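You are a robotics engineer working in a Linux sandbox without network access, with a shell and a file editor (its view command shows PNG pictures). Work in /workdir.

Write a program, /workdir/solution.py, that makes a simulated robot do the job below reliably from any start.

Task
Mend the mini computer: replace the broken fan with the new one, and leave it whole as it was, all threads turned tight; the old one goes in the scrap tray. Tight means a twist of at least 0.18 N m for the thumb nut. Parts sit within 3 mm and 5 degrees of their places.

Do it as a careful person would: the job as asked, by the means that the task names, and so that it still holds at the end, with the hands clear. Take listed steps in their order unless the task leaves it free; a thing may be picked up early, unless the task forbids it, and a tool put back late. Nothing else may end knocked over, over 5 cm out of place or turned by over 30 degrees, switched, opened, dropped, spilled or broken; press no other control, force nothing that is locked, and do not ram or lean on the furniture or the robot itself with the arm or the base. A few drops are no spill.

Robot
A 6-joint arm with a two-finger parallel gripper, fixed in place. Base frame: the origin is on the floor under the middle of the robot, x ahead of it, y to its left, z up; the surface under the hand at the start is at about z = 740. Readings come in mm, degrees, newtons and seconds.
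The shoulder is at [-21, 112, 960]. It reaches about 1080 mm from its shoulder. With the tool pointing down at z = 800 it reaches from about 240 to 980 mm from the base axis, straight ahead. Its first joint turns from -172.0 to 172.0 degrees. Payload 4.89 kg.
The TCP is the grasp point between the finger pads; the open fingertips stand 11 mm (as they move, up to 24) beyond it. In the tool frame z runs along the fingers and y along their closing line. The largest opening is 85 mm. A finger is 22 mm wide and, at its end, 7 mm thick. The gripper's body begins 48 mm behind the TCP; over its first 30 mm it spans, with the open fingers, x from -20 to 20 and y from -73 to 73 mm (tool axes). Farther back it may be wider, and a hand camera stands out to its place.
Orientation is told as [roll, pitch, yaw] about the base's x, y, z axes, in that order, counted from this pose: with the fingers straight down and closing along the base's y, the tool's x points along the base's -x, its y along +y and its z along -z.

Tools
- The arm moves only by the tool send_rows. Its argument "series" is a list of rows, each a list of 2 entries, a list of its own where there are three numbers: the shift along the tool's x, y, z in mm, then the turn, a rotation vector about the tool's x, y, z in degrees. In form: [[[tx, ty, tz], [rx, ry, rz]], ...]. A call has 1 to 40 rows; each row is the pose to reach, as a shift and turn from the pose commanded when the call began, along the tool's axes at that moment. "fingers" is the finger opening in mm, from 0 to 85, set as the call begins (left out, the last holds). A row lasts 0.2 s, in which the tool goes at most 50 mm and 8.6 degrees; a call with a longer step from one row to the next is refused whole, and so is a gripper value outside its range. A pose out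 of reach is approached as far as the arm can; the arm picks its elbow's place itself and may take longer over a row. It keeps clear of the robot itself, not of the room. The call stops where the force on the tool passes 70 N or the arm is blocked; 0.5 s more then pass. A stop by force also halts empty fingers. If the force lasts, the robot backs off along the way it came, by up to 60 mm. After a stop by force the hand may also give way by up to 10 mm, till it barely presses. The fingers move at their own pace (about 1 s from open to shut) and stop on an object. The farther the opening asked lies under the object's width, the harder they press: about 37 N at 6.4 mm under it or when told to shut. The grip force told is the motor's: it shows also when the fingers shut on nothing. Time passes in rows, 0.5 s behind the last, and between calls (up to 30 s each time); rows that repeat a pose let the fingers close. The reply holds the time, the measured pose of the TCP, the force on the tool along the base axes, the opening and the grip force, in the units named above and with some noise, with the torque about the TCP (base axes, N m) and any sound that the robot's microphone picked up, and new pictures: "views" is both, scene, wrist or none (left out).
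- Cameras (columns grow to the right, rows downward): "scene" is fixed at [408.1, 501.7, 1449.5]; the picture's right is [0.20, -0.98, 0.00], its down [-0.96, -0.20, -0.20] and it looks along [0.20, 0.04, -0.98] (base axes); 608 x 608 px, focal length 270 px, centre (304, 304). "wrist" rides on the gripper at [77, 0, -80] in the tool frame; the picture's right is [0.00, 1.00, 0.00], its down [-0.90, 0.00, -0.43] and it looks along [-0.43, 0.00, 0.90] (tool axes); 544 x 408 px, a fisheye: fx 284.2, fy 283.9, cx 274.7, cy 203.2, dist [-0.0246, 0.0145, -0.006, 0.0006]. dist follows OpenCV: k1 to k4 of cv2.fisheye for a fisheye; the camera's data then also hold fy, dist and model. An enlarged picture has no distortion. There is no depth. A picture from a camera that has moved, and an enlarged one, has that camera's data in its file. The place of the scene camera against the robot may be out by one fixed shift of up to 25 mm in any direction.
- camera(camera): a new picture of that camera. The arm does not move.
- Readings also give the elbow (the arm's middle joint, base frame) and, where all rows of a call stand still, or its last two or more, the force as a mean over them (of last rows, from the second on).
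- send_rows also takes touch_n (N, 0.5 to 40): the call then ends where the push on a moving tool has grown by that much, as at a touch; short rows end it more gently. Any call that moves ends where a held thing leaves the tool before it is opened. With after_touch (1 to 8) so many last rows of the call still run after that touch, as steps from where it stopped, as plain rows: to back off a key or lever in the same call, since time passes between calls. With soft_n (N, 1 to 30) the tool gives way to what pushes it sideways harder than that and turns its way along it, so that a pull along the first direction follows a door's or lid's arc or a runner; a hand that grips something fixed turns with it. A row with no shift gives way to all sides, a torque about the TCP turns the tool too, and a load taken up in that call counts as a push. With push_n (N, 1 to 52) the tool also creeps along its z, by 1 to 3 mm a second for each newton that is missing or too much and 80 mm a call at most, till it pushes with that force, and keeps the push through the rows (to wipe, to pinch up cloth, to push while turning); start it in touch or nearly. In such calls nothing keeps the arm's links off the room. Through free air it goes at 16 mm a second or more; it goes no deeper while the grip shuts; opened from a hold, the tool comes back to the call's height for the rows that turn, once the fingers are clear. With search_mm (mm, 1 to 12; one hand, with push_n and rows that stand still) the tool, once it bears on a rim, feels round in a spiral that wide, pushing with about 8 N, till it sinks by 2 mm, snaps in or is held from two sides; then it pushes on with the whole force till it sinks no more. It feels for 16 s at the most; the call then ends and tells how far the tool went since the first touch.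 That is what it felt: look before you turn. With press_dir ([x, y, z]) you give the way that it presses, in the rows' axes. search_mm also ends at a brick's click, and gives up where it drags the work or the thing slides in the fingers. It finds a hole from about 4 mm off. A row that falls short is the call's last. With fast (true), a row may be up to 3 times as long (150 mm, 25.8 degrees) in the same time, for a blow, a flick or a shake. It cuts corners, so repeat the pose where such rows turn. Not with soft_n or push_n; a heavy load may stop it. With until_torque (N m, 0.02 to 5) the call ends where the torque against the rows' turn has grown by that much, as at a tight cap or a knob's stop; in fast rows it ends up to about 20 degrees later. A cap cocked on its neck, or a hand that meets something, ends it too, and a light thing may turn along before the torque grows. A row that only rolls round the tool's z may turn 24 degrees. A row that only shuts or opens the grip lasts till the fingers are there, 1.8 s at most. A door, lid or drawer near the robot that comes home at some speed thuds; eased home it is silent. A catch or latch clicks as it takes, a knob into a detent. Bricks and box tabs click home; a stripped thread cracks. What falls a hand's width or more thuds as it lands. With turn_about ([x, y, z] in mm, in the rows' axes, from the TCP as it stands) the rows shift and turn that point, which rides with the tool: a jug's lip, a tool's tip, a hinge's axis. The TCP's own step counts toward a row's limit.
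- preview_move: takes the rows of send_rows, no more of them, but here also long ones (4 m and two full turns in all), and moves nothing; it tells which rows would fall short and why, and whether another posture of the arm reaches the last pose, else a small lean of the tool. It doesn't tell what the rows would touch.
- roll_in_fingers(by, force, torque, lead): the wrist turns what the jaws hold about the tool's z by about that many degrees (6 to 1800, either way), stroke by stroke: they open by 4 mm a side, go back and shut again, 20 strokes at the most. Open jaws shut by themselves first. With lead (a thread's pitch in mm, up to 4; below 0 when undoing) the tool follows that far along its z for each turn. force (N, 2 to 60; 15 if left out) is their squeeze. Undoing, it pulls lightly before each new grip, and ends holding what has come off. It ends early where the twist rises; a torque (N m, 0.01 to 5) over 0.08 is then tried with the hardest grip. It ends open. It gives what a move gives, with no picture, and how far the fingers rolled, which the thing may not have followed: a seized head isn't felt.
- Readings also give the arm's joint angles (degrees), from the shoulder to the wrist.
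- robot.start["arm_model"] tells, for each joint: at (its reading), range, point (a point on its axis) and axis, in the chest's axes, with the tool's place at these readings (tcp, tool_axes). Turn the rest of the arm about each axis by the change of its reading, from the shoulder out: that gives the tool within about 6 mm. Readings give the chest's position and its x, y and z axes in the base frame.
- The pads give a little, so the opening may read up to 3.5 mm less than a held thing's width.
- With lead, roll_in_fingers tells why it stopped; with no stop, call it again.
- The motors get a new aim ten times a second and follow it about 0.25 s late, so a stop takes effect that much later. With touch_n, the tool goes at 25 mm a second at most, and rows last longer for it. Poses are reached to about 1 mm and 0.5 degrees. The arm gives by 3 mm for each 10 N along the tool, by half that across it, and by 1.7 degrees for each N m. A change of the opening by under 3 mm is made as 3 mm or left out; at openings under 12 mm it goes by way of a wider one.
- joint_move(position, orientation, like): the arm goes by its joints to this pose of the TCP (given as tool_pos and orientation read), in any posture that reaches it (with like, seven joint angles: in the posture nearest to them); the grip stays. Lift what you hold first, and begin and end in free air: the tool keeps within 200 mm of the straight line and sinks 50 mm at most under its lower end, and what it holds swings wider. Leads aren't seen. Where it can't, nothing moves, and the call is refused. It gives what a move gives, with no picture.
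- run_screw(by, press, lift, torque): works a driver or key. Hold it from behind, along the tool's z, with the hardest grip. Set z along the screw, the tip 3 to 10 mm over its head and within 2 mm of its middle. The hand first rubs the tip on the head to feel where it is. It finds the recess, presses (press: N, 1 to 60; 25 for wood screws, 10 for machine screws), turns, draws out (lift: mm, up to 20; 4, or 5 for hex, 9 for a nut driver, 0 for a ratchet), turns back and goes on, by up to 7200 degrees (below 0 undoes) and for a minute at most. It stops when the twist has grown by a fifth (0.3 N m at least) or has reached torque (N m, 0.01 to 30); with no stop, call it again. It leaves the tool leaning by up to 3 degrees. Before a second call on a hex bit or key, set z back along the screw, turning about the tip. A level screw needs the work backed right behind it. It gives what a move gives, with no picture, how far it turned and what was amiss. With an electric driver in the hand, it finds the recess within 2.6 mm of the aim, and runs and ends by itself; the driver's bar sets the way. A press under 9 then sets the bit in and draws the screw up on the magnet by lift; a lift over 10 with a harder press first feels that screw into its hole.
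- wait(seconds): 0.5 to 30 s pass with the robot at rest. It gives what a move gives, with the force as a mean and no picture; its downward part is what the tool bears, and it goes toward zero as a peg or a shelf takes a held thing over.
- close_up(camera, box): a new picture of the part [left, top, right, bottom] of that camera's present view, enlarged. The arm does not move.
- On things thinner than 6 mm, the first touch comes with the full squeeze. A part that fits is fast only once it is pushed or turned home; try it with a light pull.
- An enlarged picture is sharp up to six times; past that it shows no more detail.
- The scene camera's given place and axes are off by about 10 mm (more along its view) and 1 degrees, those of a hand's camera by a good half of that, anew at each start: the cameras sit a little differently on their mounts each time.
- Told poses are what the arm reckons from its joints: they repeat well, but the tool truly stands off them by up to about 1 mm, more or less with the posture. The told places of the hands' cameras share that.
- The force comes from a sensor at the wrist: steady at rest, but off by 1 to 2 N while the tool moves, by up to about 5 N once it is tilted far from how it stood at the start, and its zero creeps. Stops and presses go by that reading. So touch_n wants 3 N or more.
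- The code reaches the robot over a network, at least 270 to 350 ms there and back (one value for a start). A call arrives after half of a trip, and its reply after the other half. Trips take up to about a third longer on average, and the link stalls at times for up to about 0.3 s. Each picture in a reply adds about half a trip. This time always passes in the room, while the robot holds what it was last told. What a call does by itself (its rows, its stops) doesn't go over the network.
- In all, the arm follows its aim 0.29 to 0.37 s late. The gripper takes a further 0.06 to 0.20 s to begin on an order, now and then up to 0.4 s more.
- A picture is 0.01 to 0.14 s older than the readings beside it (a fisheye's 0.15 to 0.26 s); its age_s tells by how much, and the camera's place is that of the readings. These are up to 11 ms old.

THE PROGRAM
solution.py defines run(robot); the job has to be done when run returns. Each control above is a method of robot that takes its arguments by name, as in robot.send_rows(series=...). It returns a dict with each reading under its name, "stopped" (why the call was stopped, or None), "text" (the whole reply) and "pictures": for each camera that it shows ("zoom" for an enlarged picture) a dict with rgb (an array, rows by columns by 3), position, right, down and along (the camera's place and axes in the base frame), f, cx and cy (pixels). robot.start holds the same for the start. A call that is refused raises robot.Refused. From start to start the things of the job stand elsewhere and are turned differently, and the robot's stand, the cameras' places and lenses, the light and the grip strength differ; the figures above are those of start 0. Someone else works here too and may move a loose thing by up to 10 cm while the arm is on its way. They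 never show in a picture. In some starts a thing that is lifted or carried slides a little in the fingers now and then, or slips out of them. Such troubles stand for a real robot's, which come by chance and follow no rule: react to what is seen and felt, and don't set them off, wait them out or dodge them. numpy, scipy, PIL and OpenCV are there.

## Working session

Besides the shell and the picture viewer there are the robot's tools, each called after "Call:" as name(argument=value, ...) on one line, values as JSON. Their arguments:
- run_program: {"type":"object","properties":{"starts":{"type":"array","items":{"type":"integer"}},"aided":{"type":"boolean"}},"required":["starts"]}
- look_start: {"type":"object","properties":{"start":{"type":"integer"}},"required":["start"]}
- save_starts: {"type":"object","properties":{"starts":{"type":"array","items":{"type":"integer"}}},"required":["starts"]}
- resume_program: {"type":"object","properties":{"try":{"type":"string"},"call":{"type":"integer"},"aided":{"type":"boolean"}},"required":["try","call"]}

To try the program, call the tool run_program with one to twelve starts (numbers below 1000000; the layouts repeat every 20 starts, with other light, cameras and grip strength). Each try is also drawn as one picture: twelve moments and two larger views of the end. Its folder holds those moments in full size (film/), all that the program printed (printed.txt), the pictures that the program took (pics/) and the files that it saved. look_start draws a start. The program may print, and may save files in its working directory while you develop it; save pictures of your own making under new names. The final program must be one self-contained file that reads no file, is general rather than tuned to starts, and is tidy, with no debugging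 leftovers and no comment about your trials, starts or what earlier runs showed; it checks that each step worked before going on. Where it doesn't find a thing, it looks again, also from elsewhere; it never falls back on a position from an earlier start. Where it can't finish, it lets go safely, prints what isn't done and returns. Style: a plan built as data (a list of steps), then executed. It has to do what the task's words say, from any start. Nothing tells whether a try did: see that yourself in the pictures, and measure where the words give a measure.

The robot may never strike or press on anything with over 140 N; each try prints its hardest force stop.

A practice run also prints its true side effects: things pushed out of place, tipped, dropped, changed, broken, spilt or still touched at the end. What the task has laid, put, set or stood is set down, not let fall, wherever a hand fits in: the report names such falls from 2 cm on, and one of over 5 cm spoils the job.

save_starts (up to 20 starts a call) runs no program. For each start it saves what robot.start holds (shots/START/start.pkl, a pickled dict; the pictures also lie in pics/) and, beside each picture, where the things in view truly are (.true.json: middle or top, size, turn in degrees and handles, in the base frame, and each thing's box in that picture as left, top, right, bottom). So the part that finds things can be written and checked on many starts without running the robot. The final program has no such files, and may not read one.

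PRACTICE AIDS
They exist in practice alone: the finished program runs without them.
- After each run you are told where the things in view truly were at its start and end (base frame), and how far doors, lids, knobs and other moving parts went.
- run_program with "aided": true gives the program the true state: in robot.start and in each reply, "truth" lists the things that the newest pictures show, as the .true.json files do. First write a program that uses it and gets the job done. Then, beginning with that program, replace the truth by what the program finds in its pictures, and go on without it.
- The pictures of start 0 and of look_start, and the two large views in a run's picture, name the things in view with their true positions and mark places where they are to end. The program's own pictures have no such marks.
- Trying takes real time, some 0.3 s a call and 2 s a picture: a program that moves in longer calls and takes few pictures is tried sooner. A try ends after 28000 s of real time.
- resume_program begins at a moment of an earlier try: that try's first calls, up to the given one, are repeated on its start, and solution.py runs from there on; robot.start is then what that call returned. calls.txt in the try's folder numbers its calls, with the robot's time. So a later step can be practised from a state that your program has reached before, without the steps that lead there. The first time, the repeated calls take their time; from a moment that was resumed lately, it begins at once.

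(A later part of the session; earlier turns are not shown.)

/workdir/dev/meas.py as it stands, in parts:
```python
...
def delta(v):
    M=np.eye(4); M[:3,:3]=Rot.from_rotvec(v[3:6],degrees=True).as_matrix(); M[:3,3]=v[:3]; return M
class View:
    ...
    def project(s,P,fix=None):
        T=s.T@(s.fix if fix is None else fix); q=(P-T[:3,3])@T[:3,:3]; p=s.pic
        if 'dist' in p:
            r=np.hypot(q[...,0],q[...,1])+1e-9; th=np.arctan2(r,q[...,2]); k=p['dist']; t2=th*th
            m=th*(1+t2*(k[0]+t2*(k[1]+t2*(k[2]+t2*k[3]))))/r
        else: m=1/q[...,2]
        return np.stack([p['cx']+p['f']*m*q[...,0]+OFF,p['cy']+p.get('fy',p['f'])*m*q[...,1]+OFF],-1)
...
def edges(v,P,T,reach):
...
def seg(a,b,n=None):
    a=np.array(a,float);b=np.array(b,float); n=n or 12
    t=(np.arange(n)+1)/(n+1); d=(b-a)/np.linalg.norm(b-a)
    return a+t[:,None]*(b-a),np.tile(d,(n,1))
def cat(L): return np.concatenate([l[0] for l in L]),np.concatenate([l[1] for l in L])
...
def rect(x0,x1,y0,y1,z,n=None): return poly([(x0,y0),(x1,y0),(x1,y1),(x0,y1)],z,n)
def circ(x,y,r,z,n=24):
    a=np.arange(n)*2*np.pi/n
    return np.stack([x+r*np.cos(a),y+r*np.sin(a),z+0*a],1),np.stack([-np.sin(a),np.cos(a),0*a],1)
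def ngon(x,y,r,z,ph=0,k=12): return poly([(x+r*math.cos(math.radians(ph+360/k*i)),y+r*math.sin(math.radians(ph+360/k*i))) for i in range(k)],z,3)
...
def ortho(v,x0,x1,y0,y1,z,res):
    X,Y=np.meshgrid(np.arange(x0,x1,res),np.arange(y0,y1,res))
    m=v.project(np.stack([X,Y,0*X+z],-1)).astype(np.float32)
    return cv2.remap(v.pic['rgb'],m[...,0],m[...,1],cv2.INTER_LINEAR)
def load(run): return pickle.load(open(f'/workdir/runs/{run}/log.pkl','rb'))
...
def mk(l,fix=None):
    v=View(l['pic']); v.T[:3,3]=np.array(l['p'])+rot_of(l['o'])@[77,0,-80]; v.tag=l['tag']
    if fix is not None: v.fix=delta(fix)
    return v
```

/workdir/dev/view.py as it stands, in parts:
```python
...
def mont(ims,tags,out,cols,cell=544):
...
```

View /workdir/m1.png

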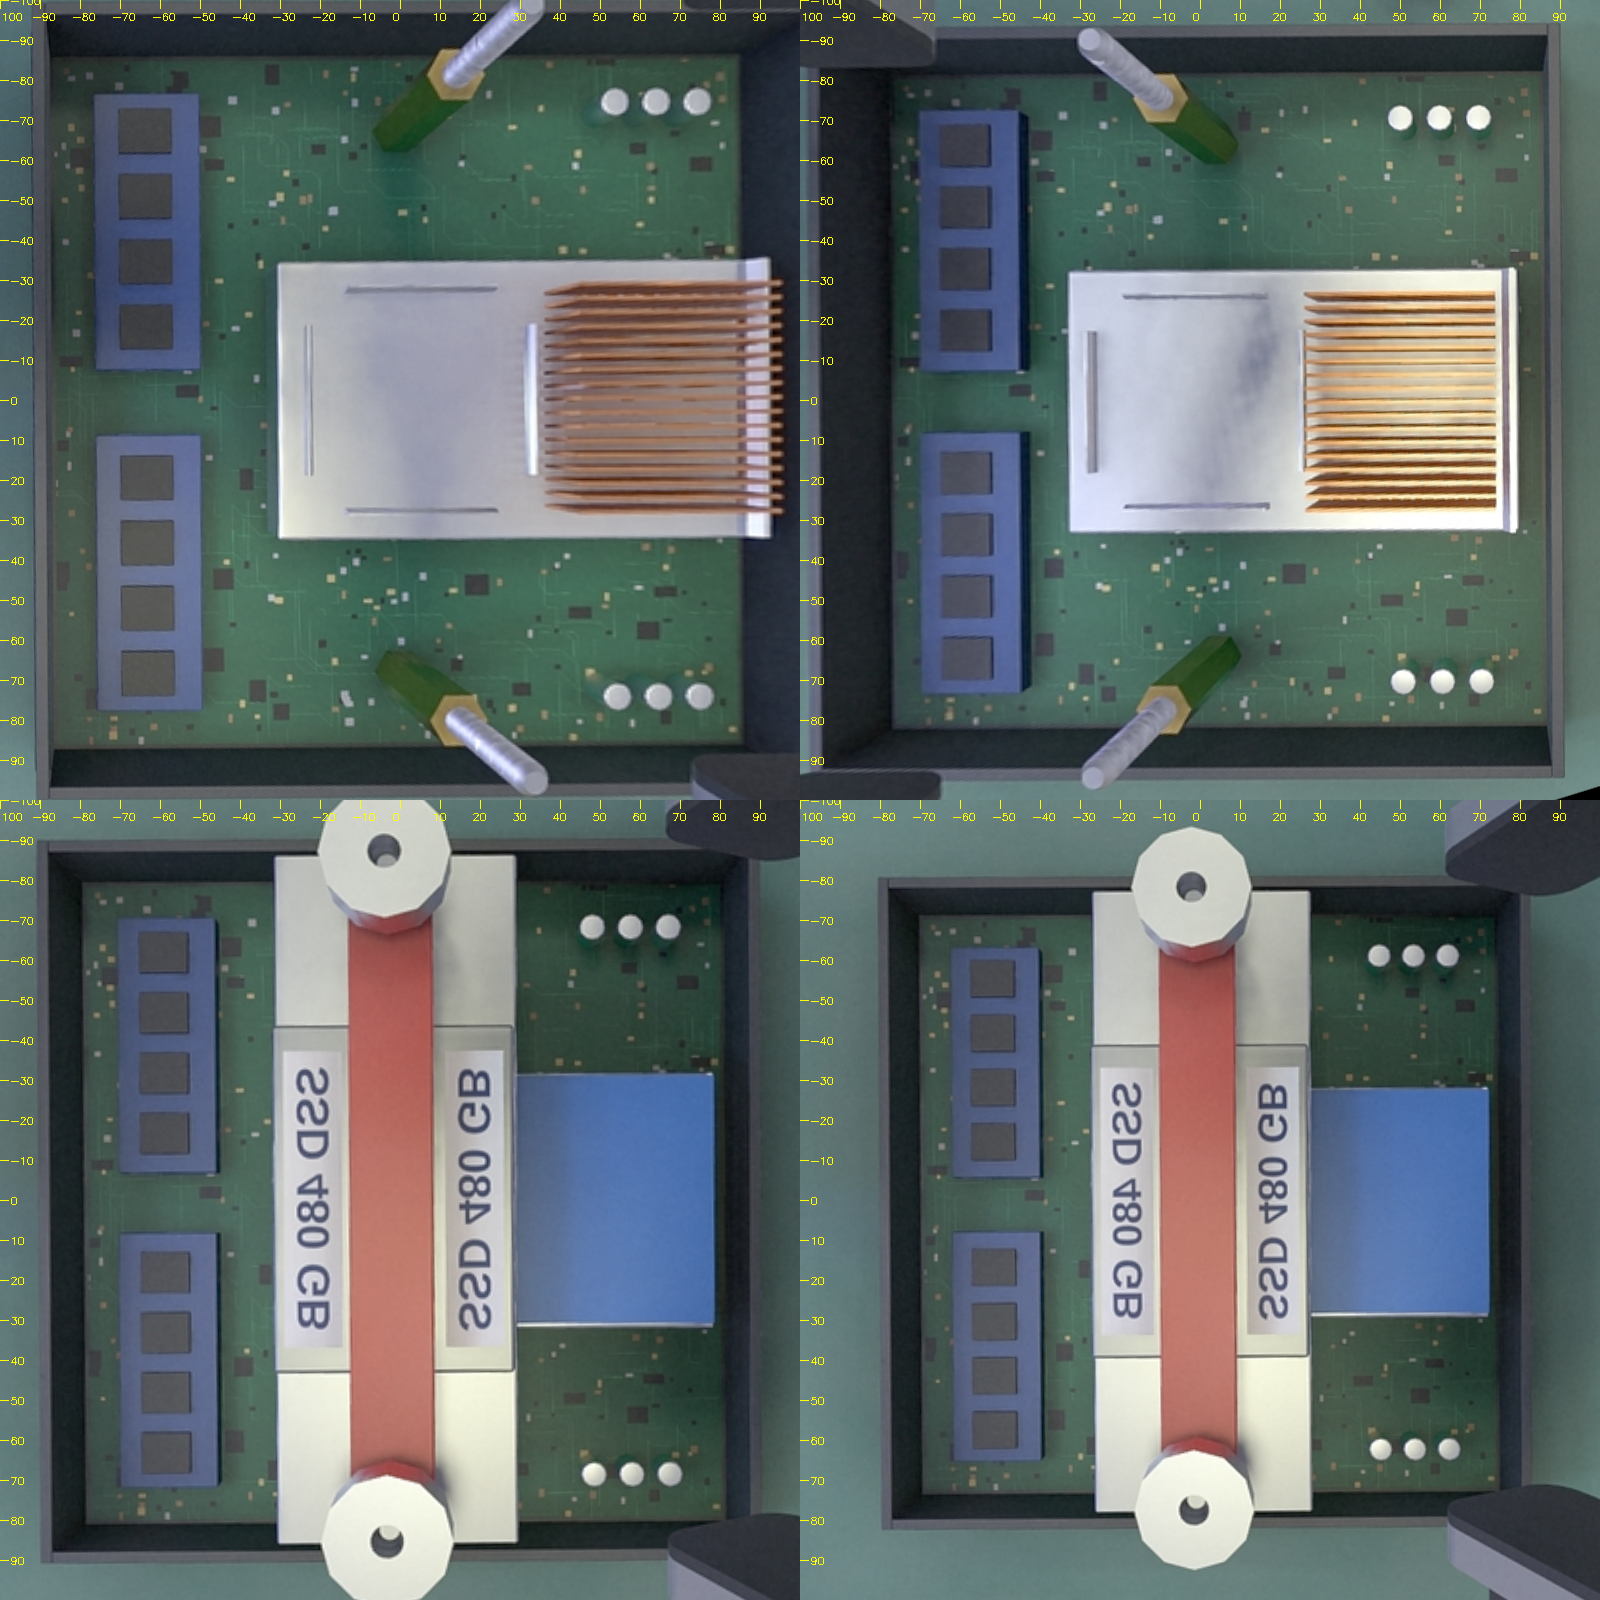

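```bash
cd /workdir/dev; cat >> meas.py <<'E'
def pfit(groups,par,free,reaches=(5,3,2,2),fix=None,draw=None):
    """groups: list of (views, modelfn(par)); camera fix in par['c0'..'c5']"""
    for reach in reaches:
        getfix=lambda p: delta(np.array([p[f'c{i}'] for i in range(6)]))
        obs=[]
        for views,fn in groups:
            P,T=fn(par)
            for v in views: v.fix=getfix(par); obs.append(edges(v,P,T,reach))
        def res(x):
            p=dict(par); p.update(zip(free,x)); F=getfix(p); out=[]; k=0
            for views,fn in groups:
                P,_=fn(p)
                for v in views:
                    o=obs[k]; k+=1; out.append((((v.project(P,F)-o[0])*o[1]).sum(1))[o[2]])
            return np.concatenate(out+[(x-x0)*0.05])
        x0=np.array([par[k] for k in free],float)
        r=least_squares(res,x0,loss='cauchy',f_scale=max(0.3,reach/6),max_nfev=15); par.update(zip(free,r.x))
    print({k:round(float(par[k]),2) for k in free}, 'med',round(np.median(np.abs(r.fun)),3))
    if draw:
        from view import mont
        ims=[]
        for views,fn in groups:
            for v in views:
                v.fix=getfix(par); im=v.pic['rgb'][...,::-1].copy()
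                for u in v.project(fn(par)[0]):
                    if 0<=u[0]<im.shape[1]-1 and 0<=u[1]<im.shape[0]-1: im[int(round(u[1])),int(round(u[0]))]=(0,255,255)
                ims.append(im)
        mont(ims,['']*len(ims),draw,4)
    return par
def place(PT,x,y,z,yaw):
    R=Rot.from_euler('z',yaw,degrees=True).as_matrix(); return PT[0]@R.T+[x,y,z],PT[1]@R.T
E
cat > m4.py <<'E'
from meas import *
fix=np.load('fix0.npy')
L8=load('008_start0'); L7=load('007_start0'); L6=load('006_start0')
A=[mk(L6[i]) for i in (1,3,5,7,9,11)]+[mk(L7[i]) for i in ()]
B=[mk(L8[i]) for i in (12,15,18,21,25)]
p={f'c{i}':fix[i] for i in range(6)}
p.update(x=638.2,y=250.1,z=740.7,yaw=-0.2,bx=638.2,by=250.1,byaw=-0.2,ro=90,ri=87,rz=25,mx0=-75,mx1=-49,my0=8,my1=76,mz=9,kx=-62,kw=6.5,ky=18.5,kd=15.7,kh=5.5,kz=10,cx=50,cd=10,cy=70,cr=3,cz=17,px0=-32.5,py=32.5,pz=18,nr=13,hr=3.25,sz=64,sr=2)
def case(p):
    L=[rect(-p['ro'],p['ro'],-p['ro'],p['ro'],p['rz'],20),rect(-p['ri'],p['ri'],-p['ri'],p['ri'],p['rz'],20)]
    for s in (-1,1):
        L.append(rect(p['mx0'],p['mx1'],s*p['my0'],s*p['my1'],p['mz'],8))
        for k in range(4):
            y=s*(p['ky']+k*p['kd']); L.append(rect(p['kx']-p['kw'],p['kx']+p['kw'],y-p['kh'],y+p['kh'],p['kz'],3))
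        for k in range(3): L.append(circ(p['cx']+k*p['cd'],s*p['cy'],p['cr'],p['cz'],12))
    return L
def full(p):
    return place(cat(case(p)+[ngon(0,s*68,p['nr'],70) for s in (-1,1)]+[circ(0,s*68,p['hr'],70) for s in (-1,1)]),p['x'],p['y'],p['z'],p['yaw'])
def empty(p):
    return place(cat(case(p)+[seg([p['px0'],-30,p['pz']],[p['px0'],30,p['pz']],20)]+[seg([-30,s*p['py'],p['pz']],[25,s*p['py'],p['pz']],20) for s in (-1,1)]+[circ(0,s*68,p['sr'],p['sz'],12) for s in (-1,1)]),p['bx'],p['by'],p['z'],p['byaw'])
geo='ro ri rz mx0 mx1 my0 my1 mz kx kw ky kd kh kz cx cd cy cr cz px0 py pz nr hr sz sr'.split()
G=[(A,full),(B,empty)]
pfit(G,p,geo,(5,4))
pfit(G,p,geo+[f'c{i}' for i in range(6)]+'x y z yaw bx by byaw'.split(),(3,2,2),draw='../m1.png')
pickle.dump(p,open('p0.pkl','wb'))
E
time python3 m4.py
```

```text
{'ro': 90.07, 'ri': 87.28, 'rz': 25.08, 'mx0': -76.06, 'mx1': -50.43, 'my0': 8.17, 'my1': 75.81, 'mz': 9.99, 'kx': -63.71, 'kw': 6.72, 'ky': 18.5, 'kd': 16.01, 'kh': 5.72, 'kz': 10.44, 'cx': 49.81, 'cd': 9.99, 'cy': 72.04, 'cr': 3.0, 'cz': 13.14, 'px0': -33.21, 'py': 32.61, 'pz': 17.07, 'nr': 13.06, 'hr': 3.24, 'sz': 63.64, 'sr': 1.92} med 0.354
{'ro': 89.96, 'ri': 87.14, 'rz': 25.37, 'mx0': -75.83, 'mx1': -50.19, 'my0': 8.16, 'my1': 75.77, 'mz': 9.99, 'kx': -63.48, 'kw': 6.72, 'ky': 18.5, 'kd': 16.0, 'kh': 5.71, 'kz': 10.47, 'cx': 49.97, 'cd': 9.98, 'cy': 71.95, 'cr': 2.99, 'cz': 13.39, 'px0': -32.76, 'py': 32.57, 'pz': 17.21, 'nr': 13.06, 'hr': 3.24, 'sz': 63.65, 'sr': 1.95, 'c0': 3.8, 'c1': -2.26, 'c2': 5.69, 'c3': 0.46, 'c4': -0.73, 'c5': 0.76, 'x': 638.17, 'y': 250.12, 'z': 740.63, 'yaw': -0.18, 'bx': 637.78, 'by': 250.09, 'byaw': -0.21} med 0.196
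real	0m4.609s
user	0m8.286s
sys	0m0.180s
```

View /workdir/m1.png

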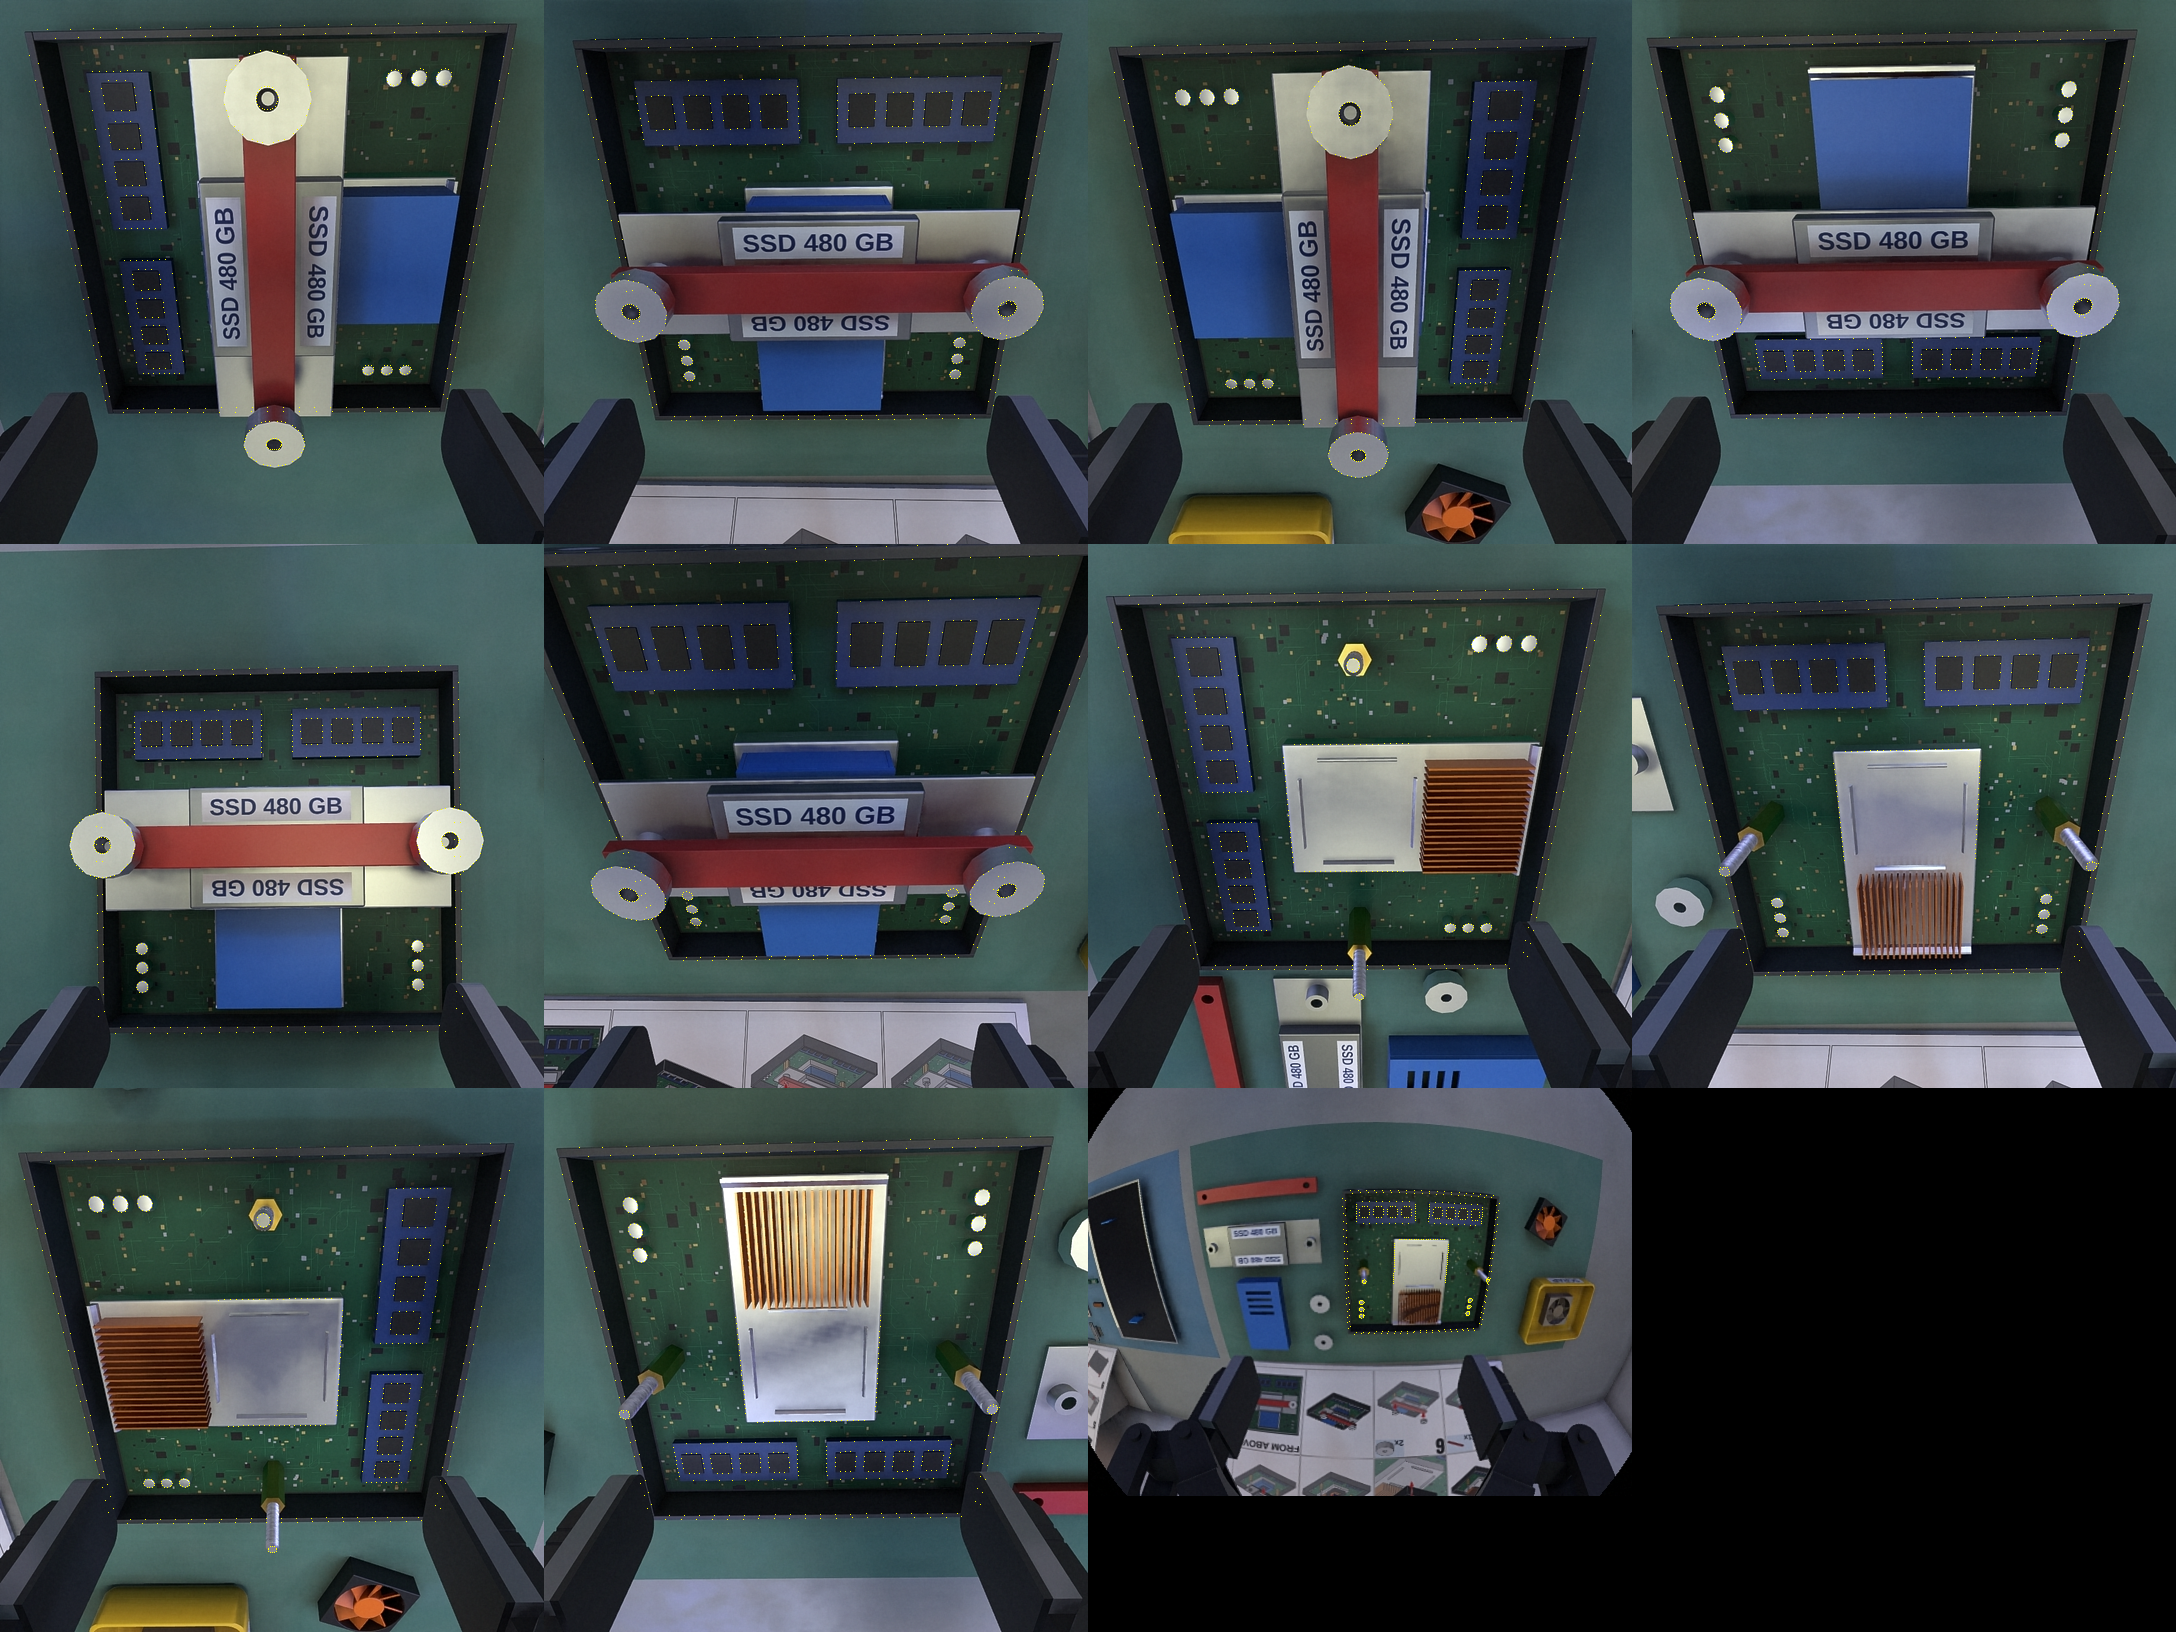

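```bash
cd /workdir/dev; cat > m5.py <<'E'
from meas import *
p=pickle.load(open('p0.pkl','rb'))
L8=load('008_start0'); L7=load('007_start0'); L6=load('006_start0')
z=740.2
p.update(bx=638,by=250,byaw=-.2,bl=80,bw=9,bz=56.4,bh=3.6,hy=68)
def brace(p): return place(cat([rect(-p['bw'],p['bw'],-p['bl'],p['bl'],p['bz'],16)]+[circ(0,s*p['hy'],p['bh'],p['bz']) for s in (-1,1)]),p['bx'],p['by'],z,p['byaw'])
G1=[([mk(L7[i]) for i in (6,7,8)],brace)]
pfit(G1,p,'bx by byaw bl bw bz bh hy'.split(),(8,5,3,2))
p.update(x=638,y=250,yaw=-.2,pw=28,pl=80,pz=38.6,sw=28,sl=40,sz=46,l0=12.5,l1=26,ll=34,br=7,brz=48.4,hr=3.6,x2=638,y2=250,yaw2=-.2)
def cad(p): return cat([rect(-p['pw'],p['pw'],-p['pl'],p['pl'],p['pz'],16),rect(-p['sw'],p['sw'],-p['sl'],p['sl'],p['sz'],12)]+[rect(s*p['l0'],s*p['l1'],-p['ll'],p['ll'],p['sz'],8) for s in (-1,1)]+[circ(0,s*68,p[r],p['brz']) for s in (-1,1) for r in ('hr','br')])
p.update(x3=610,y3=50,yaw3=0)
G2=[([mk(L7[i]) for i in (16,17,18)],lambda p: place(cad(p),p['x'],p['y'],z,p['yaw'])),([mk(L6[i]) for i in (1,3,5,7,9)],lambda p: place(cad(p),p['x2'],p['y2'],z,p['yaw2'])),([mk(L7[24]),mk(L8[3])],lambda p: place(cad(p),p['x3'],p['y3'],z-36.6,p['yaw3']))]
pfit(G2,p,'x y yaw x2 y2 yaw2 x3 y3 yaw3 pw pl pz sw sl sz l0 l1 ll br brz hr'.split(),(6,5,3,2),draw='../m1.png')
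p.update(x=661,y=250,yaw=-.2,dl=52,dw=29.5,dz=36,s0=-38,sd=10,sw=2,sl=18)
def duct(p): return cat([rect(-p['dl'],p['dl'],-p['dw'],p['dw'],p['dz'],16)]+[rect(p['s0']+k*p['sd']-p['sw'],p['s0']+k*p['sd']+p['sw'],-p['sl'],p['sl'],p['dz'],6) for k in range(4)])
G3=[([mk(L7[i]) for i in (26,28)],lambda p: place(duct(p),p['x'],p['y'],z,p['yaw']))]
fix=np.array([p[f'c{i}'] for i in range(6)])
def grid(v,x0,x1,y0,y1,z,res,cx=638,cy=250):
    im=ortho(v,cx+x0,cx+x1,cy+y0,cy+y1,z,res)[...,::-1].copy()
    im=np.clip(255*(im/255.)**0.7,0,255).astype(np.uint8)
    for x in range(int(np.ceil(x0/10))*10,x1,10):
        u=int((x-x0)/res); cv2.line(im,(u,0),(u,8),(0,255,255)); cv2.putText(im,str(x),(u-8,20),0,0.35,(0,255,255))
    for y in range(int(np.ceil(y0/10))*10,y1,10):
        u=int((y-y0)/res); cv2.line(im,(0,u),(8,u),(0,255,255)); cv2.putText(im,str(y),(10,u+4),0,0.35,(0,255,255))
    return im
a=[grid(mk(L7[28],fix),-60,60,-60,60,776.2,0.2,661,250),grid(mk(L8[6],fix),-30,30,-30,30,773.2,0.1),grid(mk(L8[10],fix),-72,72,-72,72,770.2,0.24,708,480)]
b=[grid(mk(L8[i],fix),-36,36,-36,36,758.2,0.12) for i in (16,19,22)]
cv2.imwrite('../m2.png',np.vstack([np.hstack([i[:600,:600] for i in a]),np.hstack([i[:600,:600] for i in b])]))
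E
time python3 m5.py
```

```text
{'bx': 637.85, 'by': 250.05, 'byaw': -0.23, 'bl': 79.95, 'bw': 8.99, 'bz': 56.39, 'bh': 3.63, 'hy': 68.01} med 0.243
{'x': 638.01, 'y': 249.95, 'yaw': -0.22, 'x2': 638.22, 'y2': 250.17, 'yaw2': -0.22, 'x3': 610.03, 'y3': 50.17, 'yaw3': -0.24, 'pw': 27.86, 'pl': 79.77, 'pz': 39.87, 'sw': 26.69, 'sl': 38.39, 'sz': 48.09, 'l0': 11.46, 'l1': 26.65, 'll': 33.02, 'br': 7.01, 'brz': 48.42, 'hr': 3.71} med 0.317
real	0m1.793s
user	0m2.723s
sys	0m0.221s
```

View /workdir/m2.png

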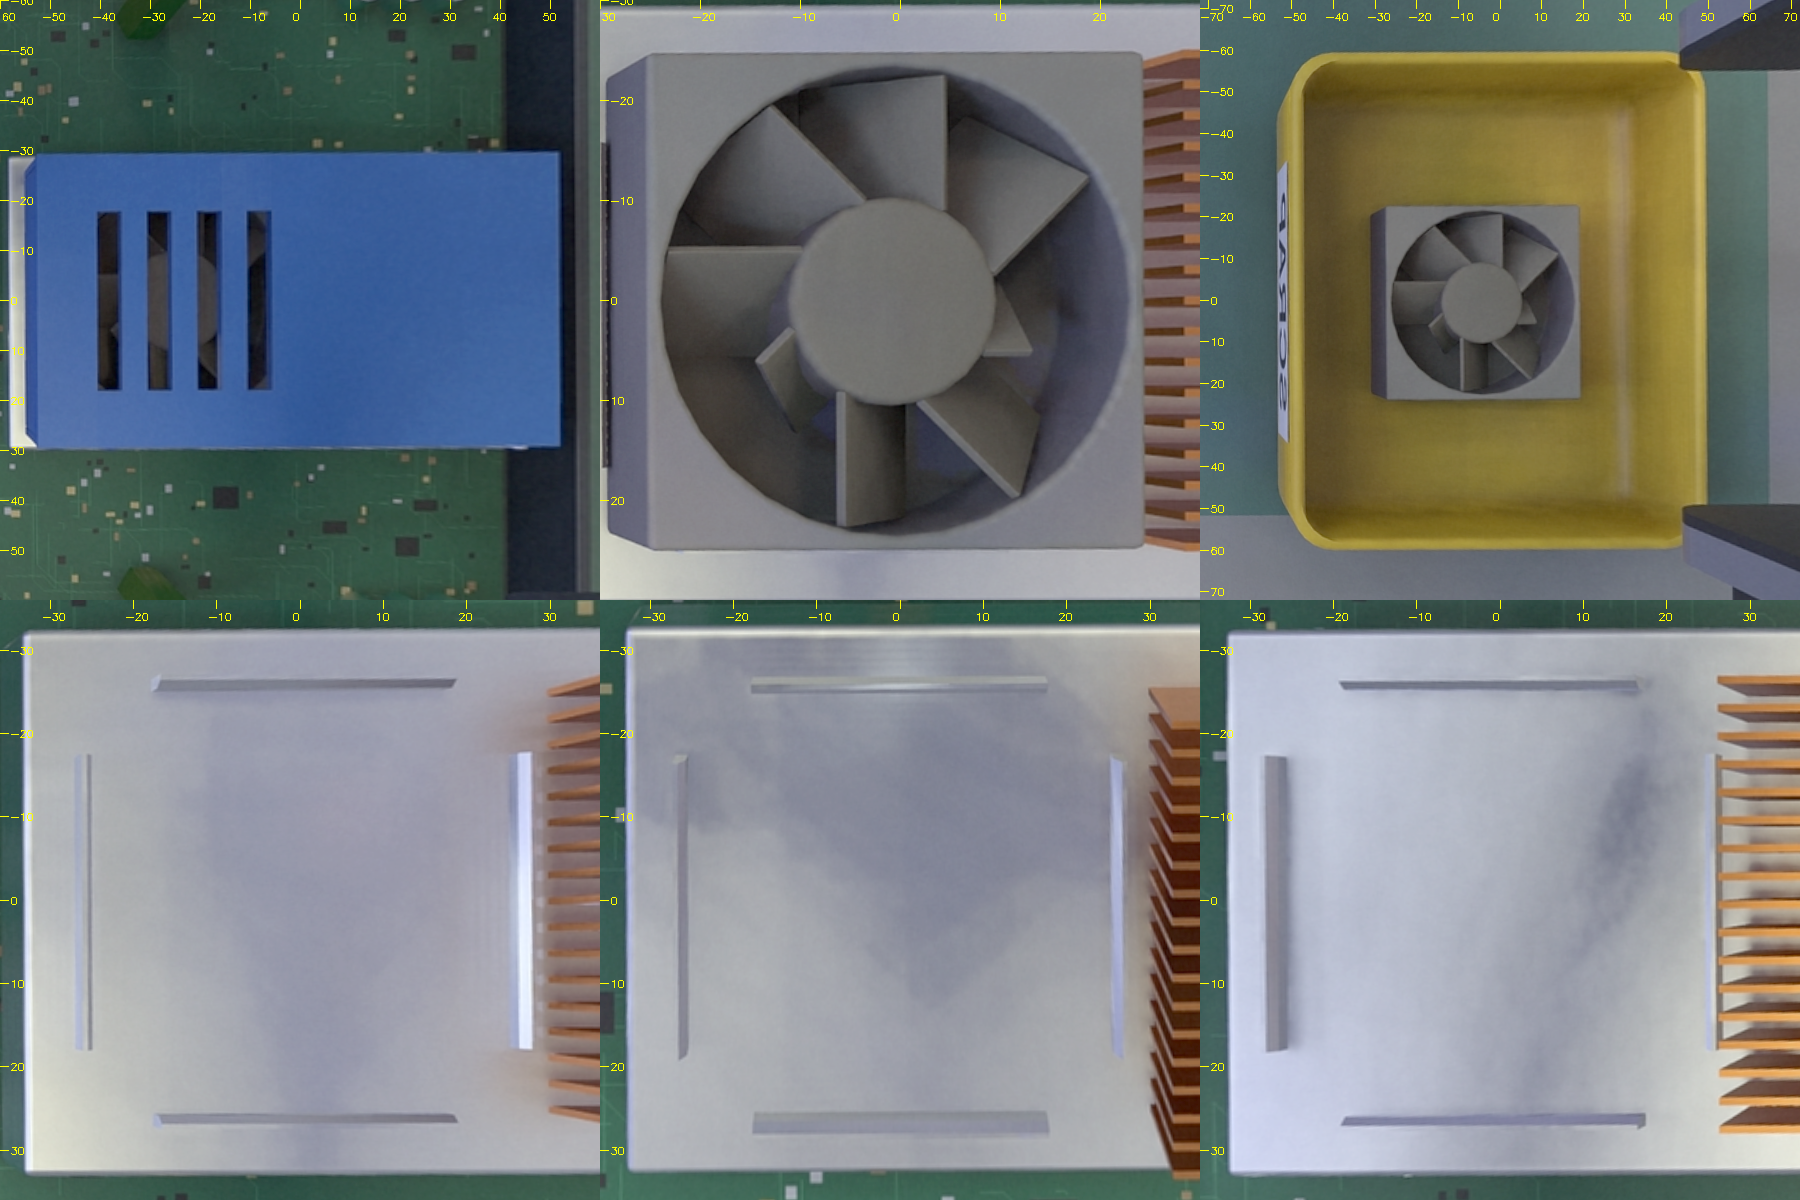

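```bash
cd /workdir/dev; cat >> m5.py <<'E'
print('---')
p.update(x=660.7,y=250,yaw=-.2,dl=52.25,dw=29.5,dz=36,s0=-37.7,sd=10,sw=2.3,sl=18,x2=708.6,y2=44.4,yaw2=0)
G3.append(([mk(L8[3])],lambda p: place(duct(p),p['x2'],p['y2'],z-18,p['yaw2'])))
pfit(G3,p,'x y yaw x2 y2 yaw2 dl dw dz s0 sd sw sl'.split(),(6,5,3,2,2))
p.update(x=637.8,y=250,yaw=-.2,fw=25,fz=33,fr=23.5,hr=10.3,hz=32)
def fan(p): return cat([rect(-p['fw'],p['fw'],-p['fw'],p['fw'],p['fz'],16),circ(0,0,p['fr'],p['fz'],40),circ(0,0,p['hr'],p['hz'],30)])
pfit([([mk(L8[5]),mk(L8[6])],lambda p: place(fan(p),p['x'],p['y'],z,p['yaw']))],p,'x y yaw fw fr hr hz'.split(),(6,5,3,2,2))
a=[grid(mk(L7[16],fix),-40,40,-85,85,zz,0.2) for zz in (788.4,779.8)]+[grid(mk(L8[3],fix),-40,40,-85,85,zz,0.2,610,50) for zz in (751.8,743.2)]
cv2.imwrite('../m2.png',np.hstack(a))
E
time python3 m5.py
```

```text
{'bx': 637.85, 'by': 250.05, 'byaw': -0.23, 'bl': 79.95, 'bw': 8.99, 'bz': 56.39, 'bh': 3.63, 'hy': 68.01} med 0.243
{'x': 638.01, 'y': 249.95, 'yaw': -0.22, 'x2': 638.22, 'y2': 250.17, 'yaw2': -0.22, 'x3': 610.03, 'y3': 50.17, 'yaw3': -0.24, 'pw': 27.86, 'pl': 79.77, 'pz': 39.87, 'sw': 26.69, 'sl': 38.39, 'sz': 48.09, 'l0': 11.46, 'l1': 26.65, 'll': 33.02, 'br': 7.01, 'brz': 48.42, 'hr': 3.71} med 0.317
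---
{'x': 660.7, 'y': 250.01, 'yaw': -0.2, 'x2': 708.42, 'y2': 44.18, 'yaw2': -0.29, 'dl': 52.3, 'dw': 29.5, 'dz': 35.84, 's0': -37.87, 'sd': 10.02, 'sw': 2.39, 'sl': 17.88} med 0.097
{'x': 637.51, 'y': 250.07, 'yaw': -0.22, 'fw': 24.89, 'fr': 23.42, 'hr': 10.34, 'hz': 32.25} med 0.166
real	0m2.091s
user	0m3.005s
sys	0m0.199s
```

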